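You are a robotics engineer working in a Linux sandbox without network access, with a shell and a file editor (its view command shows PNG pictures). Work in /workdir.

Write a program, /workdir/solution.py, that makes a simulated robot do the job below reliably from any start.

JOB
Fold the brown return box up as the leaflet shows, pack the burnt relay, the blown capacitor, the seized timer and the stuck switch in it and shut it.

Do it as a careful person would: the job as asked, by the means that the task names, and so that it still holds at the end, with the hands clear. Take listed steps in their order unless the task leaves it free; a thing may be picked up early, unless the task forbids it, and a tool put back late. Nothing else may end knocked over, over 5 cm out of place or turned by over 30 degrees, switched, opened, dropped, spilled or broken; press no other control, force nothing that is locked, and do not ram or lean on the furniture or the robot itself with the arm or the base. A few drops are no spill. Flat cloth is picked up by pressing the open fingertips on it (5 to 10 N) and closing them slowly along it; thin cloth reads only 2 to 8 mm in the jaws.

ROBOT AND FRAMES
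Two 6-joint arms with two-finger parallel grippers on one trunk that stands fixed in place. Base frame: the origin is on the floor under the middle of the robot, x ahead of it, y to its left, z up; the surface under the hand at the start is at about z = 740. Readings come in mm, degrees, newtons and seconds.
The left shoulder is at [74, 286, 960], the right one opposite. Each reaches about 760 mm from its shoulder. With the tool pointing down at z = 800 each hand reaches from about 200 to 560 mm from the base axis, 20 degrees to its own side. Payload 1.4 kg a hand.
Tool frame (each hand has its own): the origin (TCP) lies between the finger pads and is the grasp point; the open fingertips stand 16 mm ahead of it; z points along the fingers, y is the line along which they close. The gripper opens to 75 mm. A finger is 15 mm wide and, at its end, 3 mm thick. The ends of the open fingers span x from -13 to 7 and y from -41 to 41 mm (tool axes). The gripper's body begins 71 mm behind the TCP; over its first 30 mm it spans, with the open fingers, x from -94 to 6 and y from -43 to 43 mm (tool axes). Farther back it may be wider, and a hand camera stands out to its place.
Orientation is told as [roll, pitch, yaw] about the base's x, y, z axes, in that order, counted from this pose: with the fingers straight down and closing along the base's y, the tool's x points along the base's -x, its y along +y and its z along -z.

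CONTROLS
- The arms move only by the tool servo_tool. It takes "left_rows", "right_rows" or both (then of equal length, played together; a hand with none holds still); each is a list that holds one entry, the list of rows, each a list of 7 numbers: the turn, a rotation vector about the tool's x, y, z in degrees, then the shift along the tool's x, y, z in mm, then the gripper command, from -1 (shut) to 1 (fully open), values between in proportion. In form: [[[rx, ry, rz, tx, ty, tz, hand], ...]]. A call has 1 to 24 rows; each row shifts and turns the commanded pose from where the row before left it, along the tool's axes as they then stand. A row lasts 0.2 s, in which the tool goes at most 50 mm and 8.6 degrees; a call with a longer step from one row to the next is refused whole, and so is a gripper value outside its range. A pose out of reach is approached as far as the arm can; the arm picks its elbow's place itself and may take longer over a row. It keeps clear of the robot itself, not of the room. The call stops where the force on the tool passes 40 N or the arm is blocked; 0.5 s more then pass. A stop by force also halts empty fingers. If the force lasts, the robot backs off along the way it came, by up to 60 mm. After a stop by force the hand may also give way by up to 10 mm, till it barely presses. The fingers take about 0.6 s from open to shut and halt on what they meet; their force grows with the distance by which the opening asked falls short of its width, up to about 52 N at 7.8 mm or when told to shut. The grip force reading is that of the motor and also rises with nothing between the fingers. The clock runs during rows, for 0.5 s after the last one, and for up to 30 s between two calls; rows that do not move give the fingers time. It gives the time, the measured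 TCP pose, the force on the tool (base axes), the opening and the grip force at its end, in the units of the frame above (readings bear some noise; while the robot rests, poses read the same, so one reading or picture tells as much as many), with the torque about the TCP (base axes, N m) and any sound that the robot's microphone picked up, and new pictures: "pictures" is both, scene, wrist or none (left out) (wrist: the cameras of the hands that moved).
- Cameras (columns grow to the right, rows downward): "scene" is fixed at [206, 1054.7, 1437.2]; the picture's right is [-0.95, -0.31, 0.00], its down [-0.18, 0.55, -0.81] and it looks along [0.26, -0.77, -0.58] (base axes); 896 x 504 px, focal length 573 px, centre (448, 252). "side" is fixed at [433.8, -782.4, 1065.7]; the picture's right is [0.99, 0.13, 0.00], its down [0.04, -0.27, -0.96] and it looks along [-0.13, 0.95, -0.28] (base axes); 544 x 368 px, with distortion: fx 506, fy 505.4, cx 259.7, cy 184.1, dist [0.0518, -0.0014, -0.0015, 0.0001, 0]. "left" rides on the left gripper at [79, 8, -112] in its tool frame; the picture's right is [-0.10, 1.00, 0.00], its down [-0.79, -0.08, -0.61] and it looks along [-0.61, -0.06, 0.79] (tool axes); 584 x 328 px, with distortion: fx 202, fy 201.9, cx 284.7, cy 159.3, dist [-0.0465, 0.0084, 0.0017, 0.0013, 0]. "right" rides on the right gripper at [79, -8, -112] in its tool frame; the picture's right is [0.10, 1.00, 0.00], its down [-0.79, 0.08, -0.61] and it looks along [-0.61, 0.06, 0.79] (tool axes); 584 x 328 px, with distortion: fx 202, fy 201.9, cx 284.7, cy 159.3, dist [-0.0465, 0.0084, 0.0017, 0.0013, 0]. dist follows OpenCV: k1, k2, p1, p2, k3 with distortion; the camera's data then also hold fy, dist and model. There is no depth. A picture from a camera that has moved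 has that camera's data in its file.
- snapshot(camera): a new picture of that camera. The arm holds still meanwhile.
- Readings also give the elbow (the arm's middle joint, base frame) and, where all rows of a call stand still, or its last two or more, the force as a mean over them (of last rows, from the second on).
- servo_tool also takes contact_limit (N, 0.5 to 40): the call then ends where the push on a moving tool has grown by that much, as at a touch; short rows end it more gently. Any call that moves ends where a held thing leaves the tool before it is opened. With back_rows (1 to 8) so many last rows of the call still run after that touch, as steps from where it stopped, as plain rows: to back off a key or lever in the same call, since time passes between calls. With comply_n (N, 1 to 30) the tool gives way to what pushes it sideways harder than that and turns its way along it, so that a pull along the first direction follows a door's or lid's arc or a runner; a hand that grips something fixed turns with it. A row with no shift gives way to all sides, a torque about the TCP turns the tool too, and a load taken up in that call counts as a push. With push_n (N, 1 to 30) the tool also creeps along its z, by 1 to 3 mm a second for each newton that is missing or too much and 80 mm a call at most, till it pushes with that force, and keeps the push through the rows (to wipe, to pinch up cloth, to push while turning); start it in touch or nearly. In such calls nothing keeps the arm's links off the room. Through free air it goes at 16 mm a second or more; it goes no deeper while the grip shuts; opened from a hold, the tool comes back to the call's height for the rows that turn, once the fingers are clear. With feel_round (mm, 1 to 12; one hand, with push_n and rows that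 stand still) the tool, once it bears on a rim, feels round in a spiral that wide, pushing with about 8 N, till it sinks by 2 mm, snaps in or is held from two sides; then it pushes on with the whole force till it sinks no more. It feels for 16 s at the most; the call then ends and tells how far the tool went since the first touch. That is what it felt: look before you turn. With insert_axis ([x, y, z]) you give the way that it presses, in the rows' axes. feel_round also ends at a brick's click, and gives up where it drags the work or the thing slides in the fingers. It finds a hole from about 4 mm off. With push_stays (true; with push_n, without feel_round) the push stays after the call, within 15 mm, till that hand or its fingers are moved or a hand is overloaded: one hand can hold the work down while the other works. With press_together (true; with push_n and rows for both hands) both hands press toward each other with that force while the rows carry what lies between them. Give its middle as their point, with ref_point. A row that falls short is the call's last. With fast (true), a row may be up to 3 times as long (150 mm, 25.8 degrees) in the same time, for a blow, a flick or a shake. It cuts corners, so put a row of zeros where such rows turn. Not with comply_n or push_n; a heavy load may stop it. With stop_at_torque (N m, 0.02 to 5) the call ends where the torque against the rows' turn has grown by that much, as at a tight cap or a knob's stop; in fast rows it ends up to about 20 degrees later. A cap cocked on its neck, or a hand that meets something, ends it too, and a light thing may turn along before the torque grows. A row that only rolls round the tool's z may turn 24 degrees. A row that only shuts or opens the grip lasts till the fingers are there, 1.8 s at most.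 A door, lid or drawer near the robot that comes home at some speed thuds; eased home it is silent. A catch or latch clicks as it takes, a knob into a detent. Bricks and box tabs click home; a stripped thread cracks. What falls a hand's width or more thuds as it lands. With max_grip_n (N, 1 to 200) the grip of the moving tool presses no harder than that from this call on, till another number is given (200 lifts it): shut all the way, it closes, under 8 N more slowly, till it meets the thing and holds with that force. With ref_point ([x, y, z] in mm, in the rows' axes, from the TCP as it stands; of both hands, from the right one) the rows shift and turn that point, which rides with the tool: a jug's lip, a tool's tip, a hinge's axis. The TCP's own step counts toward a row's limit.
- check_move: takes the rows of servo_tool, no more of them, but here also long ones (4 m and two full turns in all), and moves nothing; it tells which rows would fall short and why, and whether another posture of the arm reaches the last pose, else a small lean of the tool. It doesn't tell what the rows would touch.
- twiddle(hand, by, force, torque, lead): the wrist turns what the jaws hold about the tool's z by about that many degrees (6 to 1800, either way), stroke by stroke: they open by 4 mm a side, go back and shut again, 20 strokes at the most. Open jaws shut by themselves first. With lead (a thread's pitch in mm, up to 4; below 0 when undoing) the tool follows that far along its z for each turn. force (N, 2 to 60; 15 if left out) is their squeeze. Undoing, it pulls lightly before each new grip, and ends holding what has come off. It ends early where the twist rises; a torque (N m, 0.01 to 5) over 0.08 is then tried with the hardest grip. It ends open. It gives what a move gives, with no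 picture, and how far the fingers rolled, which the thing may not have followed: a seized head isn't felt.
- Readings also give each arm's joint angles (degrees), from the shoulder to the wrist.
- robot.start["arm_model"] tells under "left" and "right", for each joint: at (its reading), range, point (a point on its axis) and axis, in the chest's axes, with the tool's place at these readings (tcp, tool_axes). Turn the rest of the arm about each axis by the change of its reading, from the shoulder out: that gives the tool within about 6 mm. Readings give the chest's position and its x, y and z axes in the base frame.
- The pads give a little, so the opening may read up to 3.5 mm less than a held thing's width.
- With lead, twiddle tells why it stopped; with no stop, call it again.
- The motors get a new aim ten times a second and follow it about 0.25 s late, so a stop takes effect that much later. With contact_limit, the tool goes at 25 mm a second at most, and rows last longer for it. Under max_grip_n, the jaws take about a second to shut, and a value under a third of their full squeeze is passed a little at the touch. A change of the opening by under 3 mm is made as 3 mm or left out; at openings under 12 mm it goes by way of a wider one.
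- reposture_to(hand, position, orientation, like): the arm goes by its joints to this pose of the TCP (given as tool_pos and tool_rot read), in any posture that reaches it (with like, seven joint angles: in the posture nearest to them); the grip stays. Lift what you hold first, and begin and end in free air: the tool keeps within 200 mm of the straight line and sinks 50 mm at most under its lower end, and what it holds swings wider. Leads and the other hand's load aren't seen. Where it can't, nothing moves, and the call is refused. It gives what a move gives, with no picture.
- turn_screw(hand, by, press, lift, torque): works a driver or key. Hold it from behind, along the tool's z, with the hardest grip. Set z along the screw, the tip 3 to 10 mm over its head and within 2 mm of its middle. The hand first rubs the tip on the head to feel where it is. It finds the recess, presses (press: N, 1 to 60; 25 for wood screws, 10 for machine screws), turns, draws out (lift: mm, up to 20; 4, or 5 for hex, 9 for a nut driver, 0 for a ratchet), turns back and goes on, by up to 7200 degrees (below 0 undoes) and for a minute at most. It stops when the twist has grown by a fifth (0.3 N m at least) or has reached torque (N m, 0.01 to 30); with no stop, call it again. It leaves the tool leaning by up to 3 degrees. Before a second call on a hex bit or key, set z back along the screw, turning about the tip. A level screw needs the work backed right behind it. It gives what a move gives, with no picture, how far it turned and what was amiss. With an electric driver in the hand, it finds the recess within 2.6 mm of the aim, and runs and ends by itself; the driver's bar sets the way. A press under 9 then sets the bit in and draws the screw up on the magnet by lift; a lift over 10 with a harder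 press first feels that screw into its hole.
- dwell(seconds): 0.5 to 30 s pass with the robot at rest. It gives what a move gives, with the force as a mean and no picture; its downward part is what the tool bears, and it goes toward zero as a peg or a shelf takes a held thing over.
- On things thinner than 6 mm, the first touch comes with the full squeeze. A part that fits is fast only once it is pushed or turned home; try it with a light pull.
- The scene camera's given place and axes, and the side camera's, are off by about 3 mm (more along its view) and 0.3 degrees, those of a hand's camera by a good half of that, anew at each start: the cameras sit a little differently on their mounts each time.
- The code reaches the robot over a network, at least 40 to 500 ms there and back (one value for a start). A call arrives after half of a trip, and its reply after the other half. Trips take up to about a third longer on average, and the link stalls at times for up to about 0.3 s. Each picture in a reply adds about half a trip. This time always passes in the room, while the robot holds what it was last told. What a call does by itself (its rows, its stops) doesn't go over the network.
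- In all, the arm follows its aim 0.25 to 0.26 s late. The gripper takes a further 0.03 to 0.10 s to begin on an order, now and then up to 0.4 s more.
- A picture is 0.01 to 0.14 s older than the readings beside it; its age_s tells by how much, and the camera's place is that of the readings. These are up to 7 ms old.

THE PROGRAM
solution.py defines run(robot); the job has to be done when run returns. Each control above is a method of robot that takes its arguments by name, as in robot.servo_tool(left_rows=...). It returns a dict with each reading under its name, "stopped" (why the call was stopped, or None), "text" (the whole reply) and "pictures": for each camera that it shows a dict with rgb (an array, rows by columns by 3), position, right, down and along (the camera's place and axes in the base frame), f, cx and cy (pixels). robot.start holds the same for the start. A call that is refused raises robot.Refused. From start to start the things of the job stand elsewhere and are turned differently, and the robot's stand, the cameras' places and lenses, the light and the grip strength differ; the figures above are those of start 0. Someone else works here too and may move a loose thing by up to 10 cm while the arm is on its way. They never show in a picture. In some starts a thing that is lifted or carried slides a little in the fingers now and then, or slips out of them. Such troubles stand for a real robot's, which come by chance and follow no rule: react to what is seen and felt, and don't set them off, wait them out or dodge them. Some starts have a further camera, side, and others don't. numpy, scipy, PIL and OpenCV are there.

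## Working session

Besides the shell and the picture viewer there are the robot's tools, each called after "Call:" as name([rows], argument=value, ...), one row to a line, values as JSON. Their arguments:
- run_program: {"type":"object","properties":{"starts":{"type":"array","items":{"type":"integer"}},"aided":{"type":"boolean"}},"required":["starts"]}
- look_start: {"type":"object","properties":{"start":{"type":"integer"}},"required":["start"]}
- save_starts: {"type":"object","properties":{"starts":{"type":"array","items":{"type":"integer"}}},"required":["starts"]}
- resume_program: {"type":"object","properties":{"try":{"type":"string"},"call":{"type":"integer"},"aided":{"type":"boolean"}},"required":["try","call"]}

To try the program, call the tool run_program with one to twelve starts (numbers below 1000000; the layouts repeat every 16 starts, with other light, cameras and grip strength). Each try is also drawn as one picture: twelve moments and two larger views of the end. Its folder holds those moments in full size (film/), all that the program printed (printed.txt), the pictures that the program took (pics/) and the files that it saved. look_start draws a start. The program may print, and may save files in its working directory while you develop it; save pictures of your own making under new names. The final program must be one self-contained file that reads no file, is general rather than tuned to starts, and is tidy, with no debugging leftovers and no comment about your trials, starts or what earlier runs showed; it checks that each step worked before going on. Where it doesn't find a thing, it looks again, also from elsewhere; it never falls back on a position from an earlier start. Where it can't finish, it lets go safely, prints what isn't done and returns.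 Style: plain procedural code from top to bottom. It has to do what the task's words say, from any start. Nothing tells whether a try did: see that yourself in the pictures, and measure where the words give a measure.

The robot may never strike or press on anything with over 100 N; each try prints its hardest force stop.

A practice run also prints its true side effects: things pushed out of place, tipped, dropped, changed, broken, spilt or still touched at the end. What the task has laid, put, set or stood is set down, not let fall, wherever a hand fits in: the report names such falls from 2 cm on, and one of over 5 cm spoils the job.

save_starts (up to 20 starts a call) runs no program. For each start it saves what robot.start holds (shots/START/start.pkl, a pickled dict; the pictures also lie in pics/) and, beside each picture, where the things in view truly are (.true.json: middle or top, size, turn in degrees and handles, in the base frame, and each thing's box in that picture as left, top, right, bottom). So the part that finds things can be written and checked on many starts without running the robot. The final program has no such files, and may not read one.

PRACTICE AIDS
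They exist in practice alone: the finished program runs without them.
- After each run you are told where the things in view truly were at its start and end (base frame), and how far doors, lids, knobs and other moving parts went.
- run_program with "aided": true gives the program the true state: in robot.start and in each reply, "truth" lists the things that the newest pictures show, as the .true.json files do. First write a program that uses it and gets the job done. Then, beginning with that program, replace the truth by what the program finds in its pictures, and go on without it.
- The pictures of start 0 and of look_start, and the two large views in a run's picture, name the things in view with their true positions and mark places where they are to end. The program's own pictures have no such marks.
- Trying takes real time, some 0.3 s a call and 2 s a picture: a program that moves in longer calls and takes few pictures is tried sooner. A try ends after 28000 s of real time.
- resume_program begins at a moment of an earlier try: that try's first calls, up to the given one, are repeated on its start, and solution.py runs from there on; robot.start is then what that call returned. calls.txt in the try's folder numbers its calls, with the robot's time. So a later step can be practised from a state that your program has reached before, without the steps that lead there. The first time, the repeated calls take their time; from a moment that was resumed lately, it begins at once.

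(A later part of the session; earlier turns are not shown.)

```bash
cd /workdir && sed -n 420,620p p/e_fold.py; cat x_lift.py; cat p/z_debug.py; cat build.py
```

```text
    move('left', [to(at(0, 150, 80)), to(at(0, 280, 90))])
    unpin('right')
    expect('back wall', 44)
    expect('lid', 12)
    look('right', 14, 4, [('back wall', 10, 70), ('lid', 0, 36)])
    if fold('back wall') < 28:
        raise Trouble('the back wall did not come up')


# ---------------------------------------------------------------- packing and shutting

SLOTS = ((38, 32), (-38, 32), (38, -27), (-38, -27))


def in_tray(place):
    return np.all(np.abs(in_box(place)[:2]) < (90, 80))


def parts_in_box():
    """Where in the box the right hand's camera sees parts."""
    go('right', at(-10, -15, 95), upright(0, 5), 75)
    view = look('right')
    return [in_box(part.place) for part in parts_near(righted(view, S.fit[3:6]), S.origin, 100, PART_TOP + 3)
            if in_tray(part.place)]


def pack_part(part):
    slot = max(SLOTS, key=lambda slot: min(apart(np.array([*slot, 0]), S.packed), 50))
    goal = at(*slot, 3)
    taken = take_part(part, [(goal, S.heading - 90, 25)], S.spots)
    if not taken:
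        S.spots.append(part.place)
    elif taken[1] is not goal:
        if put_down(*taken, 65):
            S.spots.append(taken[1])
    elif carry(taken[0], at(*slot, S.level + 68), taken[2], S.level + 68):
        look(taken[0])
        if put_down(taken[0], at(*slot, 3), taken[2], 0):
            S.packed.append(np.array([*slot, 0]))


def pack():
    bring(MAIN_STATION)
    rest('left')
    S.room_at = lambda place: off_blank(place, box_pose()) > 40
    S.spots, S.parked, S.surveys = S.spots + S.parked, [], 0
    for _ in range(24):
        if not S.spots or len(S.packed) >= len(PARTS) and not S.surveys:
            if len(parts_in_box()) >= len(PARTS) or len(S.packed) >= len(PARTS) and S.surveys:
                return
            S.spots = [spot for spot in survey() if not in_tray(spot)]
            continue
        spot = S.spots.pop()
        seen = [part for part in inspect(spot) if not in_tray(part.place)]
        if seen and not (in_tray(spot) and apart(seen[0].place, S.spots) < 30):
            S.spots = [spot for spot in S.spots if apart(spot, [seen[0].place]) > 30]
            if len(S.packed) >= len(PARTS):
                S.packed = parts_in_box()
            pack_part(seen[0])
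        elif in_tray(spot):
            S.packed.append(in_box(spot))
    raise Trouble('only %d of the parts are in the box' % len(S.packed))


def by_hinge(ahead, above):
    return at(0, 81.5 - ahead, 50.4 + above)


def move_both(left, right, left_ref, right_ref, step):
    play({'left': spread('left', left, left_ref, step, 8), 'right': spread('right', right, right_ref, step, 8)})


def shut_lid():
    """The left hand's open jaws bring the back wall up and the lid down; the right hand tucks the flap in."""
    bring(MAIN_STATION)
    L, R = across('left', at(0, 80), S.V, 38), across('right', at(0, -80), -S.V, 60)
    low, high = pad(L, S.V, 75), pad(R, S.V, 34)
    go_both((at(0, 270, 70), L, 75), (at(0, -140, 75), R, 0))
    look('right', unsure=[('back wall', 20, 90), ('lid', 0, 80)])
    stop = at(0, -87, 28) + lag('right')
    look('left')
    back = at(0, 83, 30)
    move_both([to(back + 125 * S.V)], [to(stop - 25 * S.V), to(stop)], low, TIP, 15)
    move_both([pressing('left', back + v * S.V, L, -2.5 * S.V - down * UP, low, rows=3) for v, down in ((90, 0), (55, 0), (25, 1), (0, 2))],
              [pressing('right', stop, R, 2 * S.V, rows=6)], low, TIP, 14)
    back = tip('left', low)
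    move_both([pressing('left', back, L, -S.V - 2.2 * UP, low)], [to(stop, R, rows=2), to(stop - 60 * S.V + 30 * UP),
                                                                  to(stop - 50 * S.V + 95 * UP, R, 34)], low, TIP, 25)
    expect('back wall', 90)
    expect('lid', 66)
    look('right', unsure=[('lid', 46, 82), ('flap', 26, 100)])
    back, ahead = tip('left', low), lag('right', high)
    move('right', [to(on_panel('flap', 0, 283.7 + 25, lift) + ahead) for lift in (-22, -2)], high, step=12)
    tuck = ((160.7, 30.5, 1, 2), (153.7, 22, 4.5, 1), (146, 20, 7, 1), (146, 20, 9, 1))
    move_both([pressing('left', back, L, -(1 + push) * S.V - 2 * UP, low, rows=4) for _, _, push, _ in tuck],
              [pressing('right', by_hinge(x, z), R, push * S.V - down * UP, high, rows=4) for x, z, push, down in tuck],
              low, high, 12)
    L = across('left', at(0, 80), S.V, 25)
    move_both([pressing('left', back, L, -8 * S.V - 4 * UP, low, rows=5)],
              [pressing('right', by_hinge(146, 5), R, 7 * S.V - 2 * UP, high, rows=5)], low, high, 12)
    move_both([pressing('left', back, L, -2 * S.V - 6 * UP, low, rows=4)],
              [to(by_hinge(160, 10), R, rows=4), to(by_hinge(200, 25)), to(by_hinge(190, 70))], low, high, 15)
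    R = across('right', at(0, -55), S.V, 25, S.V)
    go('right', at(0, -55, 95), R, 0, clear=0)
    pin('right', at(0, -55, 53), R, 15)
    move('left', [to(back + 5 * S.V, L), to(back + 40 * S.V + 60 * UP)], low, step=15)
    move('right', [to(tip('right'), R), to(at(0, -55, 70))], step=8)
    unpin('right')
    S.reply = S.robot.dwell(seconds=2)
    expect('lid', 90)
    expect('flap', 88)
    look('right', 14, 4, [('lid', 30, 94), ('back wall', 50, 92)])
    if fold('lid') + fold('back wall') < 174:
        expect('flap', 55)
        raise Trouble('the lid does not stay shut')


# ---------------------------------------------------------------- the job

STEPS = [('find the box', first_look), ('clear the table', clear_table),
         ('bend the left side', bend_side, 'left'), ('bend the right side', bend_side, 'right'),
         ('raise the left side', raise_side, 'left'), ('raise the right side', raise_side, 'right'),
         ('fold in the right front ear', fold_ear, 'right', -1), ('fold in the left front ear', fold_ear, 'left', -1),
         ('fold in the right back ear', fold_ear, 'right', 1), ('fold in the left back ear', fold_ear, 'left', 1),
         ('fold the front wall', fold_front), ('bend the back wall', bend_back),
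         ('fold the right wing', fold_wing, 'right'), ('fold the left wing', fold_wing, 'left'),
         ('fold the flap', fold_flap), ('raise the back wall', raise_back),
         ('pack the parts', pack), ('shut the lid', shut_lid)]
ATTEMPTS = 4


def begin(robot):
    S.robot, S.reply = robot, robot.start
    S.command = {hand: read_pose(hand) for hand in HANDS}
    S.gap = {hand: opening(hand) for hand in HANDS}
    S.twist, S.pinned, S.carrying, S.changed = dict.fromkeys(HANDS, 0), {}, None, []
    S.camera, S.compared, S.offset = 'scene', set(), {camera: np.zeros(3) for camera in ('scene', *HANDS)}
    S.creased = np.zeros(len(PANELS), bool)
    S.spots, S.parked, S.packed, S.surveys, S.clicks = [], [], [], 0, 0
    S.first_views = [make_view(camera, robot.start['pictures'][camera]) for camera in ('scene', *HANDS)]
    believe(np.r_[430, 130, TABLE, np.zeros(3 + len(PANELS))])


def let_go():
    """Sets down what is carried, and draws both hands back from the box."""
    if S.carrying:
        S.spots.append(S.carrying[1])
        put_down(*S.carrying, 68)
    for hand in sorted(HANDS, key=lambda hand: hand in S.pinned):
        if hand in S.pinned:
            unpin(hand)
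        elif tip(hand)[2] < TABLE + 70:
            S.command[hand] = read_pose(hand)
            release(hand, np.clip(opening(hand) + 12, 25, 75), -70 * read_pose(hand)[1][:, 2])


def carry_out(what, step, *arguments):
    """Does a step, and starts it anew after trouble. Tells whether it got done."""
    S.changed = []
    for attempt in range(ATTEMPTS):
        try:
            if attempt:
                let_go()
                find_again()
            step(*arguments)
            return True
        except (Trouble, S.robot.Refused) as trouble:
            print('Trouble when trying to %s: %s.' % (what, trouble))
    return False


def run(robot):
    begin(robot)
    todo = list(STEPS)
    while todo and carry_out(*todo[0]):
        todo.pop(0)
    try:
        let_go()
        for hand in HANDS:
            rest(hand)
    except (Trouble, robot.Refused) as trouble:
        print('The hands could not be drawn back: %s.' % trouble)
    print('Not done: %s.' % ', '.join(step[0] for step in todo) if todo else 'The box is folded, packed and shut.')
_lift_edge = lift_edge
def lift_edge(hand, K, R, push):
    if hand == 'right' and not hasattr(D, 'lifted'):
        D.lifted, out = True, ''
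        for v in ((16, 0, 6), (5, 7, 6), (5, -7, 6), (-5, 0, 6), (5, 0, 6), (16, 7, 6), (28, 0, 6), (5, 0, 10)):
            Q, n = edge_axes(hand, K, *v[:2]), v[2]
            ref = pad(Q, K.out, 70)
            spot = arc(K, 0, 247) + lag(hand) * [1, 1, 0]
            move(hand, [to(spot + 18 * UP, Q), pressing(hand, spot, Q, -4 * UP, ref)], ref, step=14)
            K.middle[2] = tip(hand, ref)[2]
            move(hand, [pressing(hand, arc(K, 0, 232), Q, -m * K.out - 5 * UP, ref) for m in (3, n)], ref, step=10)
            r = polar(K, tip(hand, ref))[1]
            move(hand, [pressing(hand, arc(K, a, r), turn(K.axis, 0.7 * a) @ Q, ray(K, a + 90) - n * ray(K, a), ref) for a in (0, 3, 6, 10)], ref, step=20)
            held = 0
            while held < 4 and polar(K, tip(hand, ref))[1] > r - 2.5 * n:
                held += 1
                if held < 4:
                    move(hand, [to(None, rows=4)])
            out += '%s r%.0f:%d ' % (v, r, held)
            move(hand, [to(arc(K, 5, r + 25), Q)], ref)
        log('LIFTS', out)
    return _lift_edge(hand, K, R, push)
_carry = carry_out
def carry_out(*a):
    return S.reply['time_s'] < 1000 and _carry(*a)


# ================================================================ DEVELOPMENT ONLY
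import sys, time, pickle, base64, zlib, traceback
np.set_printoptions(precision=1, suppress=True, linewidth=250)
D = SimpleNamespace(t0=time.time(), file=open('log.txt', 'a'), T={}, looks=0, step='', n=0)
SHORT = {'right front ear': 'RFe', 'left front ear': 'LFe', 'right back ear': 'RBe', 'left back ear': 'LBe', 'right side': 'RS',
         'left side': 'LS', 'front wall': 'FW', 'wall top': 'WT', 'inner wall': 'IW', 'back wall': 'BW', 'lid': 'LID',
         'left lid wing': 'LW', 'right lid wing': 'RW', 'lid flap': 'FL', 'left wing': 'LW', 'right wing': 'RW', 'flap': 'FL'}
def log(*a):
    print(*a, file=D.file, flush=True)
def truth_line(r):
    T = {t['name'].replace('brown return box ', ''): t for t in r.get('truth') or []}
    D.T.update(T)
    s = ' '.join('%s=%.0f' % (SHORT[k], t['now']) for k, t in T.items() if k in SHORT and abs(t['now']) > 1.5)
    b = T.get('brown return box')
    return s + (' box(%.0f,%.0f,%.0f,%.0f t%s)' % (*b['centre'], b['yaw'] + 90, b['tilt']) if b else '')
def iv(v):
    return '(' + ','.join('%.0f' % x for x in v) + ')'
class Pictures(dict):
    def __missing__(s, k):
        return None
_make_view = make_view
def make_view(camera, picture):
    return picture and _make_view(camera, picture)
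class Proxy:
    def __init__(s, robot):
        s.r, s.start, s.Refused = robot, robot.start, robot.Refused
    def __getattr__(s, name):
        def call(**a):
            names = [f.name for f in traceback.extract_stack()[:-1]]
            names = [n for n in names[names.index('run_debug') + 1:] if n not in ('play', 'move', 'carry_out', 'look_debug', 'run_plain', '<listcomp>')]
            if name == 'servo_tool' and any(n in names[-1:] for n in PICS):
                a['pictures'] = 'wrist'
            r = getattr(s.r, name)(**a)
            D.n += 1
            old, S.reply = S.reply, r
            if name == 'servo_tool':
                M = np.array([S.U, S.V, UP])
                hands = [h for h in HANDS if h + '_rows' in a]
                extra = [l[:230] for l in r['text'].split('\n') if not l.startswith(('left_', 'right_', 'time_s', 'chest', 'left joints', 'right joints', 'stops so far', 'picture'))]
                log(D.n, '%.0f/%.0f' % (time.time() - D.t0, r['time_s']), '>'.join(names[-2:]), 'r%d' % len(a[hands[0] + '_rows'][0]),
                    *['%s%s e%s F%s o%.0f' % (h[0].upper(), iv(in_box(tip(h))), iv(-M @ lag(h)), iv(M @ force(h)), opening(h)) for h in hands],
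                    truth_line(r) if 'pictures' in a else '', *(['\n      !!', extra] if extra else []))
            elif name == 'snapshot':
                log(D.n, '   ', '>'.join(names[-3:-1]), a['camera'], 'TRUE', truth_line(r))
                D.shot = r
                pickle.dump((a['camera'], {**old, **r}, state()), open('shot%03d.pkl' % D.n, 'wb'))
            S.reply = old
            return r
        return call
def state():
    return pickle.loads(pickle.dumps({k: v for k, v in vars(S).items() if k not in ('robot', 'reply', 'room_at', 'first_views')}))
def fit_line():
    return ' '.join('%s=%.0f' % (SHORT[n], fold(n)) for n in NAMES[1:] if abs(fold(n)) > 1.5) + ' box(%.0f,%.0f,%.0f,%.0f) err%s off%s' % (*S.origin, S.heading, iv(S.fit[3:6]), iv(S.offset[S.camera]))
_look, _locate, _carry_out, _parts_near, _spot_parts, _plan_push = look, locate, carry_out, parts_near, spot_parts, plan_push
def look_debug(camera, shift=8, spin=1.5, unsure=()):
    t = time.process_time()
    try:
        view = _look(camera, shift, spin, unsure)
        _, n, good = support(view, S.fit)
        log('        FIT', fit_line(), 'good %.2f of %d' % (good, n), [shift, spin, list(unsure)] if unsure else '', 'cpu %.1f' % (time.process_time() - t))
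        return view
    except Trouble:
        log('        FIT failed', fit_line(), [shift, spin, list(unsure)])
        raise
look = look_debug
def locate(view, *a):
    found = _locate(view, *a)
    log('        LOCATE', view.camera, found, fit_line())
    return found
def true_parts():
    return ' '.join('%s%s' % (k.split()[1][:3], iv([*t['centre'], t['yaw'], t['tilt']])) for k, t in D.T.items() if k in PARTS)
def parts_near(*a):
    parts = _parts_near(*a)
    log('        PARTS', *['%s%s' % (p.name.split()[1][:3], iv([*p.place[:2], p.yaw])) for p in parts], '| TRUE', true_parts())
    return parts
def spot_parts(*a):
    spots = _spot_parts(*a)
    log('        SPOTS', *[iv(p[:2]) for p in spots], '| TRUE', true_parts())
    return spots
def plan_push(*a):
    t = time.process_time()
    push = _plan_push(*a)
    log('        PUSH', push, '->', pushed(box_pose(), push), 'cpu %.1f' % (time.process_time() - t))
    return push
def carry_out(what, *a):
    k = [s[0] for s in ALL_STEPS].index(what)
    n = D.n
    log('=====', k, what, 'after call', n)
    pickle.dump(state(), open('state%02d.pkl' % k, 'wb'))
    t = S.reply['time_s']
    done = _carry_out(what, *a)
    D.step += '%d:%s/%.0fs%s ' % (k, n, S.reply['time_s'] - t, '' if done else ' FAILED')
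    return done
_print = print
def print(*a, **k):
    _print(*(a if 'file' in k else [str(x)[:110] if str(x).startswith('Not done') else x for x in a]), **k)
    if 'file' not in k:
        log('#####', *a)
ALL_STEPS = list(STEPS)
run_plain, _begin = run, begin
def begin(robot):
    _begin(robot)
    truth_line(robot.start)
    D.n = D.spec[2]
    if D.spec[3]:
        vars(S).update(pickle.loads(zlib.decompress(base64.b64decode(D.spec[3]))))
        S.room_at = lambda place: True
        S.changed = []
def run_debug(robot):
    D.spec = min(SPECS, key=lambda spec: abs(spec[0] - robot.start['time_s']))
    STEPS[:] = ALL_STEPS[D.spec[1]:LAST + 1]
    if D.spec[3]:
        robot.start['pictures'] = Pictures()
    try:
        run_plain(Proxy(robot))
    except Exception:
        print(traceback.format_exc()[-900:])
    print(D.step, 'real %.0f' % (time.time() - D.t0))
run = run_debug
"""build.py final | [TRY:STEP[:CALL[:STATE]] ...] [last=N] [pics=a,b] [tries=N] [extra=f] [out=f]"""
import sys, base64, zlib, re, glob
src=''.join(open(f'/workdir/p/{f}.py').read() for f in ('a_arm','b_see','c_look','d_parts','e_fold'))
args=[a for a in sys.argv[1:] if '=' not in a]; opts=dict(a.split('=') for a in sys.argv[1:] if '=' in a)
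if args[:1]!=['final']:
    specs=[(0,0,0,'')]
    for a in args:
        d,first,*rest=a.split(':'); first=int(first); d=sorted(glob.glob(f'/workdir/runs/{d}*'))[0]
        k=int(rest[1]) if len(rest)>1 else first
        call=int(rest[0]) if rest and rest[0] else int(re.search(r'===== %d .* after call (\d+)'%k,open(d+'/log.txt').read())[1])
        t=float(re.search(r'^%d (\S+) s'%call,open(d+'/calls.txt').read(),re.M)[1])
        specs.append((t,first,call,base64.b64encode(zlib.compress(open(f'{d}/state{k:02d}.pkl','rb').read())).decode()))
        print('resume',d.split('/')[-1],'call',call,'t',t)
    src+=open('/workdir/p/z_debug.py').read()+f"LAST, PICS, SPECS = {opts.get('last',99)}, {opts['pics'].split(',') if 'pics' in opts else []}, {specs!r}\n"
    src+=f"ATTEMPTS = {opts.get('tries',2)}\n"
    if 'extra' in opts: src+=open(opts['extra']).read()
open(opts.get('out','/workdir/solution.py'),'w').write(src); compile(src,'solution.py','exec'); print(len(src.split('\n')),'lines')
```

```bash
cd /workdir && cat p/d_parts.py
```

```text
# ---------------------------------------------------------------- moving the parts

GRASP = np.array([0.0, 0.0, 6.0])       # the point of the tool that goes to a part's middle
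THINNEST = 12       # the least that the jaws read with a part in them
PARKING = [np.array([x, y, TABLE]) for x in (618, 548) for y in (-335, -262)]
HANDOVER = [np.array([x, y, TABLE]) for x in (450, 380, 310, 510) for y in (-100, -170, -30)]
FLAT_STATION = (400, -10, 0)        # x, y and heading for the sides and ears
MAIN_STATION = (380, -170, 90)      # for the front wall, the flap, packing and shutting
WING_STATION = (310, -30, 0)


def off_blank(place, pose):
    """How far a place is from the flat blank when that lies at x, y and heading."""
    x, y, a = np.moveaxis(np.asarray(pose, float), -1, 0)
    u = np.abs((place[0] - x) * sin(a) - (place[1] - y) * cos(a))
    v = (place[0] - x) * cos(a) + (place[1] - y) * sin(a)
    return np.min([np.hypot(np.maximum(u - half, 0), np.maximum(np.maximum(low - v, v - high), 0))
                   for half, low, high in ((141, -137, 134), (129, 134, 268), (88, -186, 324))], 0)


def box_pose():
    return np.array([*S.origin[:2], S.heading])


def survey():
    """Rough places of the parts, seen from the next pair of lookouts."""
    S.surveys += 1
    go_both(*(lookout(hand, (S.surveys - 1) % 3) for hand in HANDS), clear=200)
    views = [upright_view(take_view(hand)) for hand in HANDS] + [take_view('scene')]
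    rest('left')
    return spot_parts(views, -365 if S.surveys < 3 else -480)


def inspect(place):
    """The parts round a place as a hand's camera shows them from close by, the nearest first."""
    hand = 'right' if np.linalg.norm(place - shoulder('right')) < 665 else 'left'
    out = (place - shoulder(hand)) * [1, 1, 0]
    spot = shoulder(hand) + unit(out) * np.clip(np.linalg.norm(out), 190, 560) + 95 * UP
    for shift, lean in product((0, 30, 60), (5, -10, 20, -25, 35)):
        R = upright(heading(out), lean, out)
        if reaches(hand, spot + [shift, 0, 0], R):
            break
    if hand == 'left' or tip('left')[1] < 300:
        rest(OTHER[hand])
    go(hand, spot + [shift, 0, 0], R, 75)
    return parts_near(take_view(hand), place)


def choose_grip(part, goals, others):
    """A hand, tool axes and opening to take a part with, and the first goal that it can be set down at."""
    picks = []
    for hand, quarter, pitch in product(HANDS, (0, 180, 90, 270), range(-25, 46, 5)):
        yaw, gap = part.yaw + quarter, min(part.size[quarter % 180 == 0] + 28, 75)
        R = upright(yaw, pitch, way(yaw))
        corners = np.vstack([BULK - GRASP, [(0, side * (gap / 2 + 6), 10) for side in (-1, 1)]]) @ R.T
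        room = min(apart(part.place + corner, others) for corner in corners if corner[2] < 22)
        if all(reaches(hand, part.place + z * UP, R, GRASP) for z in (12, 62)):
            picks.append((abs(pitch - 15) + 25 * (quarter % 180 > 0) + 6 * max(38 - room, 0), hand, R, gap, pitch))
    for place, yaw, steepest in goals:
        for _, hand, R, gap, pitch in sorted(picks, key=lambda pick: pick[0]):
            Q = upright(yaw, pitch, way(yaw))
            if pitch <= steepest and all(reaches(hand, place + z * UP, Q, GRASP) for z in (12, 62)):
                return hand, R, gap, place, Q
    return None


def draw_into_reach(part, others):
    """Presses the fingertips on a part that lies where it cannot be gripped, and draws it over the table."""
    hand = min(HANDS, key=lambda hand: apart(part.place, [shoulder(hand)]))
    out, top = part.place - shoulder(hand), PART_TOP * UP
    axes = [upright(heading(out) + roll * SIGN[hand], lean, out)
            for lean in (0, -15, 15, -30, 30, -40, 40, 45, 50, 55, 60) for roll in (0, 90)]
    axes = [R for R in axes if all(reaches(hand, part.place + z * UP, R) for z in (15, 55))]
    pulls = [r * way(a) for r in (50, 80, 110) for a in range(0, 360, 15)]
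    pulls = [pull for pull in pulls if axes and reaches(hand, part.place + pull + top, axes[0]) and all(
        S.room_at(part.place + k * pull) and apart(part.place + k * pull, others) > 55 for k in (0.5, 1))]
    if not pulls:
        raise Trouble('the %s is out of reach' % part.name)
    R, pull = axes[0], min(pulls, key=lambda pull: apart(part.place + pull, HANDOVER))
    rest(OTHER[hand])
    go(hand, part.place + top + 35 * UP, R, 0, clear=70)
    seen = parts_near(take_view(hand), part.place, 70)
    if seen and apart(part.place, [seen[0].place]) < 28:
        start = seen[0].place + top + lag(hand) * [1, 1, 0]
        move(hand, [to(start + 12 * UP), pressing(hand, start, R, -4 * UP)], step=10)
        move(hand, [pressing(hand, start + k * pull, R, 2 * unit(pull) - 4 * UP) for k in (0, 0.5, 1)], step=12)
        part.place = tip(hand) * [1, 1, 0] + TABLE * UP
        move(hand, [to(tip(hand), R), to(tip(hand) + 60 * UP)])


def take_part(part, goals, others):
    """Picks a part up. Gives the hand and where to put it, or None if it is no longer or not yet held."""
    relays = [(place, heading(place - shoulder(hand)), 45) for hand in HANDS[::-1] for place in HANDOVER
              if apart(place, others + [part.place]) > 75 and S.room_at(place)]
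    choice = choose_grip(part, goals + relays, others)
    if not choice:
        return draw_into_reach(part, others)
    hand, R, gap, goal, Q = choice
    if hand == 'left':
        rest('right')
    go(hand, part.place + 55 * UP, R, 75, GRASP, 70)
    seen = parts_near(take_view(hand), part.place, 70)
    twist = wrap(seen[0].yaw - part.yaw, 180 if part.name in PARTS else 90) if seen else 90
    if abs(twist) > 20 or apart(part.place, [seen[0].place]) > 28:
        return None
    R = turn(UP, twist) @ R
    part.place = seen[0].place
    ahead = lag(hand, GRASP) * [1, 1, 0]
    move(hand, [to(part.place + ahead + 50 * UP, R, gap), to(part.place + ahead + 26 * UP),
                to(part.place + ahead + 6 * UP, rows=4)], GRASP, step=15)
    S.level = tip(hand, GRASP)[2] - TABLE
    settle(hand, part.place + S.level * UP, GRASP)
    if grip(hand, 20) > THINNEST and S.level < 27:
        S.carrying = hand, part.place, R
        if carry(hand, part.place + (S.level + 40) * UP, R, 0):
            return hand, goal, Q
    release(hand, 75, 45 * UP)
    return None


def carry(hand, place, R, clear):
    """Takes the held part to a place. If it slips out, notes where it is to be looked for and tells so."""
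    for _ in range(3):
        arrived = move(hand, route(hand, place, R, None, GRASP, clear), GRASP, step=25)
        if (opening(hand) if arrived else grip(hand, 20)) < THINNEST:
            S.carrying = None
            S.spots.append(tip(hand, GRASP) * [1, 1, 0] + TABLE * UP)
            return False
        if np.linalg.norm(tip(hand, GRASP) - place) < 25:
            return True
    raise Trouble('the %s hand was stopped on its way' % hand)


def put_down(hand, place, R, clear):
    """Sets the held part down and lets it go. Tells whether it was held till then."""
    if not carry(hand, place + (S.level + 25) * UP, R, S.level + clear):
        return False
    move(hand, [to(place + lag(hand, GRASP) * [1, 1, 0] + (S.level - 12) * UP)], GRASP, step=7)
    S.carrying = None
    release(hand, np.clip(opening(hand) + 16, 35, 75), 60 * UP)
    return True


def park_parts():
    """Moves the parts out of the way, as far as there is room for them."""
    S.room_at = lambda place: off_blank(place, box_pose()) > 40
    for _ in range(30):
        if len(S.parked) == len(PARTS):
            return
        S.spots = [spot for spot in S.spots if apart(spot, S.parked) > 45]
        if not S.spots:
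            S.spots = survey()
            continue
        S.spots.sort(key=lambda spot: (apart(spot, PARKING) > 70, off_blank(spot, FLAT_STATION), spot[0]))
        seen = [part for part in inspect(S.spots.pop(0)) if apart(part.place, S.parked) > 45]
        if not seen:
            continue
        part = seen[0]
        S.spots = [other.place for other in seen[1:]] + [
            spot for spot in S.spots if apart(spot, [other.place for other in seen]) > 45]
        others = S.spots + S.parked
        free = [place for place in PARKING if apart(place, others) > 58 and S.room_at(place)]
        if not free:
            S.spots.append(part.place)
            return
        taken = take_part(part, [(free[0], 0, 45)], others)
        if not taken:
            S.spots.append(part.place)
        elif put_down(*taken, 44):
            (S.parked if taken[1] is free[0] else S.spots).append(taken[1])
    raise Trouble('only %d of the parts were found' % len(S.parked))


# ---------------------------------------------------------------- pushing the flat blank into place

MIDDLE, SPREAD = 65, 185        # v of the blank's centre of friction, and the radius at which that friction acts
OUTLINE = np.array([(side * u, v) for side in (-1, 1) for u, v in (
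    (88, -186), (135, -132), (141, 0), (137, 128), (129, 190), (129, 260), (70, 324))], float)


def list_pushes():
    """Pushes on the blank's edge, which turn it, and drags on its face, which don't.

    For each: the point that it acts on, the way in from the edge, the motion (u, v, turn) and its length."""
    edges = [((side * u, v), (-side * du, dv)) for side in (-1, 1) for u, vs, du, dv in (
        (140, (-105, -55, 0, 40, 65, 100), 1, 0), (128, (200, 240), 1, 0), (112, [-137], 0, 1),
        (65, [-184], 0, 1), (0, [-184], 0, 1), (108, [268], 0.35, -0.94), (45, [324], 0, -1)) for v in vs]
    pushes = []
    for (point, inward), slant, length in product(edges, (-22, 0, 22), (20, 45, 80, 130)):
        lever, (du, dv, _) = np.subtract(point, (0, MIDDLE)), way(heading(inward) + slant)
        spin = (lever[0] * dv - lever[1] * du) / SPREAD ** 2
        scale = length / np.hypot(du - spin * lever[1], dv + spin * lever[0])
        pushes.append((*point, *inward, du * scale, dv * scale, np.degrees(spin * scale), length))
    home = np.array([S.U, S.V])[:, :2] @ (FLAT_STATION - box_pose())[:2]
    shifts = [home] + [length * way(a)[:2] for length in (40, 85, 140) for a in range(0, 360, 24)]
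    for point, shift in product(((0, 0), (0, 205), (-50, 0), (50, 0), (0, -55)), shifts):
        pushes.append((*point, 0, 0, *shift, 0, np.linalg.norm(shift)))
    return np.array(pushes)


def placed(poses, points):
    """x and y of points (u, v) of the box when it lies at poses (x, y, heading)."""
    a, u, v = poses[..., 2], points[..., 0], points[..., 1]
    return poses[..., :2] + np.stack([u * sin(a) + v * cos(a), v * sin(a) - u * cos(a)], -1)


def pushed(poses, pushes, share=1.0):
    """The poses of the blank after a share of each push."""
    du, dv, spin = np.moveaxis(share * pushes[..., 4:7], -1, 0)
    middle = placed(poses, np.array([0, MIDDLE]))
    a = poses[..., 2] + spin / 2
    middle = middle + np.sinc(spin / 360)[..., None] * np.stack([du * sin(a) + dv * cos(a),
                                                                  dv * sin(a) - du * cos(a)], -1)
    turned = np.concatenate([middle, (a + spin / 2)[..., None]], -1)
    return np.concatenate([placed(turned, np.array([0, -MIDDLE])), turned[..., 2:]], -1)


def stroke(pushes):
    """How much farther than the blank the fingertip goes: in a drag it slips."""
    return np.where(pushes[..., 2:4].any(-1, keepdims=True), 1, 1.35)


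def misplaced(poses, station):
    """How far poses are from a station; up to 1 will do."""
    off = poses - np.array(station)
    return np.sqrt((off[..., 0] / 20) ** 2 + (off[..., 1] / 25) ** 2 + (wrap(off[..., 2]) / 8) ** 2)


def pushing_hand(start, end):
    """For the ways of a fingertip: whether the left hand is the one to go them, and whether it can."""
    far = [np.maximum(*(np.linalg.norm(p - shoulder(hand)[:2], axis=-1) for p in (start, end))) for hand in HANDS]
    near = [np.minimum(*(np.linalg.norm(p - shoulder(hand)[:2], axis=-1) for p in (start, end))) for hand in HANDS]
    away = [np.maximum((unit(end - start) * unit(end - shoulder(hand)[:2])).sum(-1), 0) for hand in HANDS]
    cost = [np.where((n > 190) & (f < 570 - 110 * a ** 2), np.abs(f - 350), 999) for n, f, a in zip(near, far, away)]
    return cost[0] < cost[1], np.minimum(*cost) < 999


def plan_push(futile):
    """The first of a few pushes that take the blank to its station, clear of the leaflet, the parts and the edge."""
    pushes, poses, firsts, costs = list_pushes(), box_pose()[None], np.array([-1]), np.zeros(1)
    corners = placed(poses[0], OUTLINE)
    best = (np.inf, None)
    for _ in range(6):
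        i, k = np.indices((len(poses), len(pushes))).reshape(2, -1)
        ends = pushed(poses[i], pushes[k])
        start = placed(poses[i], pushes[k, :2] - 30 * pushes[k, 2:4])
        end = placed(pushed(poses[i], pushes[k], stroke(pushes[k])), pushes[k, :2])
        good = pushing_hand(start, end)[1] & on_free_ground(start + 35) & on_free_ground(end + 35)
        good &= np.minimum(start[:, 0], end[:, 0]) > max(S.near_edge, 255)
        for point in futile:
            good &= (firsts[i] >= 0) | (pushes[k, :2] != point).any(1)
        for place in S.parked + S.spots:
            good &= np.minimum(*(np.linalg.norm(p - place[:2], axis=1) for p in (start, end))) > 55
        i, k, ends = i[good], k[good], ends[good]
        cost = costs[i] + 1 + pushes[k, 7] / 250
        order = np.argsort(cost + 0.4 * misplaced(ends, FLAT_STATION))[:6000]
        i, k, ends, cost = i[order], k[order], ends[order], cost[order]
        good = np.ones(len(i), bool)
        for between in (pushed(poses[i], pushes[k], 0.5), ends):
            points = placed(between[:, None], OUTLINE)
            good &= on_free_ground(points).all(1) & (points[..., 0].max(1) < max(790, corners[:, 0].max()))
            good &= points[..., 0].min(1) > min(150, corners[:, 0].min() - 10)
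            for place in S.parked + S.spots:
                good &= off_blank(place, between) > min(42, off_blank(place, box_pose()) - 3)
        _, kept = np.unique(np.round(ends[good] / [20, 20, 8]), axis=0, return_index=True)
        kept = np.flatnonzero(good)[np.sort(kept)[:120]]
        if not len(kept):
            break
        poses, firsts, costs = ends[kept], np.where(firsts[i[kept]] < 0, k[kept], firsts[i[kept]]), cost[kept]
        totals = costs + 2 * np.maximum(misplaced(poses, FLAT_STATION) - 0.5, 0)
        best = min(best, (totals.min(), firsts[totals.argmin()]))
        if best[0] < costs.min() + 1:
            break
    if best[1] is None:
        raise Trouble('the blank cannot be pushed into place')
    return pushes[best[1]]


def push_points(push):
    """The way of the fingertip through a push or a drag."""
    points = [placed(box_pose(), push[:2] - 30 * push[2:4])]
    points += [placed(pushed(box_pose(), push, share * stroke(push)), push[:2] + 4 * push[2:4])
               for share in (0.05, 0.25, 0.5, 0.75, 1)]
    return [np.array([*point, TABLE]) for point in points]


def sliding_axes(hand, point, onward):
    """Tool axes for a fingertip that slides over the table. It must not lean into its way, or it would jam."""
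    out = unit(point - shoulder(hand))
    side = np.cross(UP, out)
    lean = np.interp(np.linalg.norm(point - shoulder(hand)), [400, 570], [0, 30]) * out
    for most in (18, 9, 0):
        tilt = lean - np.clip((lean @ onward + 4) * (side @ onward) / ((side @ onward) ** 2 + 0.05), -most, most) * side + 0.01 * out
        R = upright(heading(out), np.linalg.norm(tilt), tilt)
        if reaches(hand, point, R):
            break
    return swing_to_reach(hand, R[:, 1], [(point, R), (point + 60 * UP, R)]) @ R


def push_blank():
    """Takes the flat blank to its station, with a fingertip that slides on the table or presses on the card."""
    futile = []
    for _ in range(24):
        if misplaced(box_pose(), FLAT_STATION) < 1.15:
            return
        push = plan_push(futile)
        points = push_points(push)
        onward = unit(points[-1] - points[0])
        hand = 'left' if pushing_hand(points[0][:2], points[-1][:2])[0] else 'right'
        axes = [sliding_axes(hand, point, onward) for point in points]
        rest(OTHER[hand])
        go(hand, points[0] + 70 * UP, axes[0], 0, clear=70)
        look(hand)
        before, points, ahead = box_pose(), push_points(push), lag(hand) * [1, 1, 0]
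        move(hand, [to(points[0] + ahead + 18 * UP), to(points[0] + ahead - 9 * UP, rows=4)])
        depth = (tip(hand)[2] - TABLE) * UP
        path = [pressing(hand, point + depth, R, 2.5 * onward - 3 * UP) for point, R in zip(points, axes)]
        move(hand, path, step=14)
        short = np.clip((points[-1] - tip(hand)) @ onward, 0, 35)
        if short > 10:
            move(hand, [to(path[-1][0] + short * onward + 2 * UP)], step=14)
        move(hand, [to(tip(hand) - 4 * onward + 15 * UP, axes[-1]), to(tip(hand) - 10 * onward + 90 * UP)])
        S.fit[[0, 1, FOLDS]] = pushed(before, push)
        if not locate(take_view('scene'), 25, 130):
            find_again()
        go_by(hand)
        moved = np.linalg.norm(placed(box_pose(), push[:2]) - placed(before, push[:2]))
        futile = futile + [push[:2]] if moved < 0.3 * push[7] else []
    raise Trouble('the blank would not go into place')


def first_look():
    """Finds the blank, and roughly the parts, in the first pictures."""
    if not locate(S.first_views[0], 180, 230):
        find_again()
    corners = placed(box_pose(), OUTLINE)
    S.bounds = np.vstack([corners + 12, (480, 9999), (9999, 215)])
    S.near_edge = corners[:, 0].min() + 15
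    S.spots = spot_parts(S.first_views[:1] + [upright_view(view) for view in S.first_views[1:]], -365)


def clear_table():
    """Parks the parts and pushes the blank to where both hands reach it."""
    rest('left')
    park_parts()
    if not locate(take_view('scene')):
        find_again()
    push_blank()
    park_parts()
    if len(S.parked) < len(PARTS):
        raise Trouble('there is no room to put the parts aside')
```

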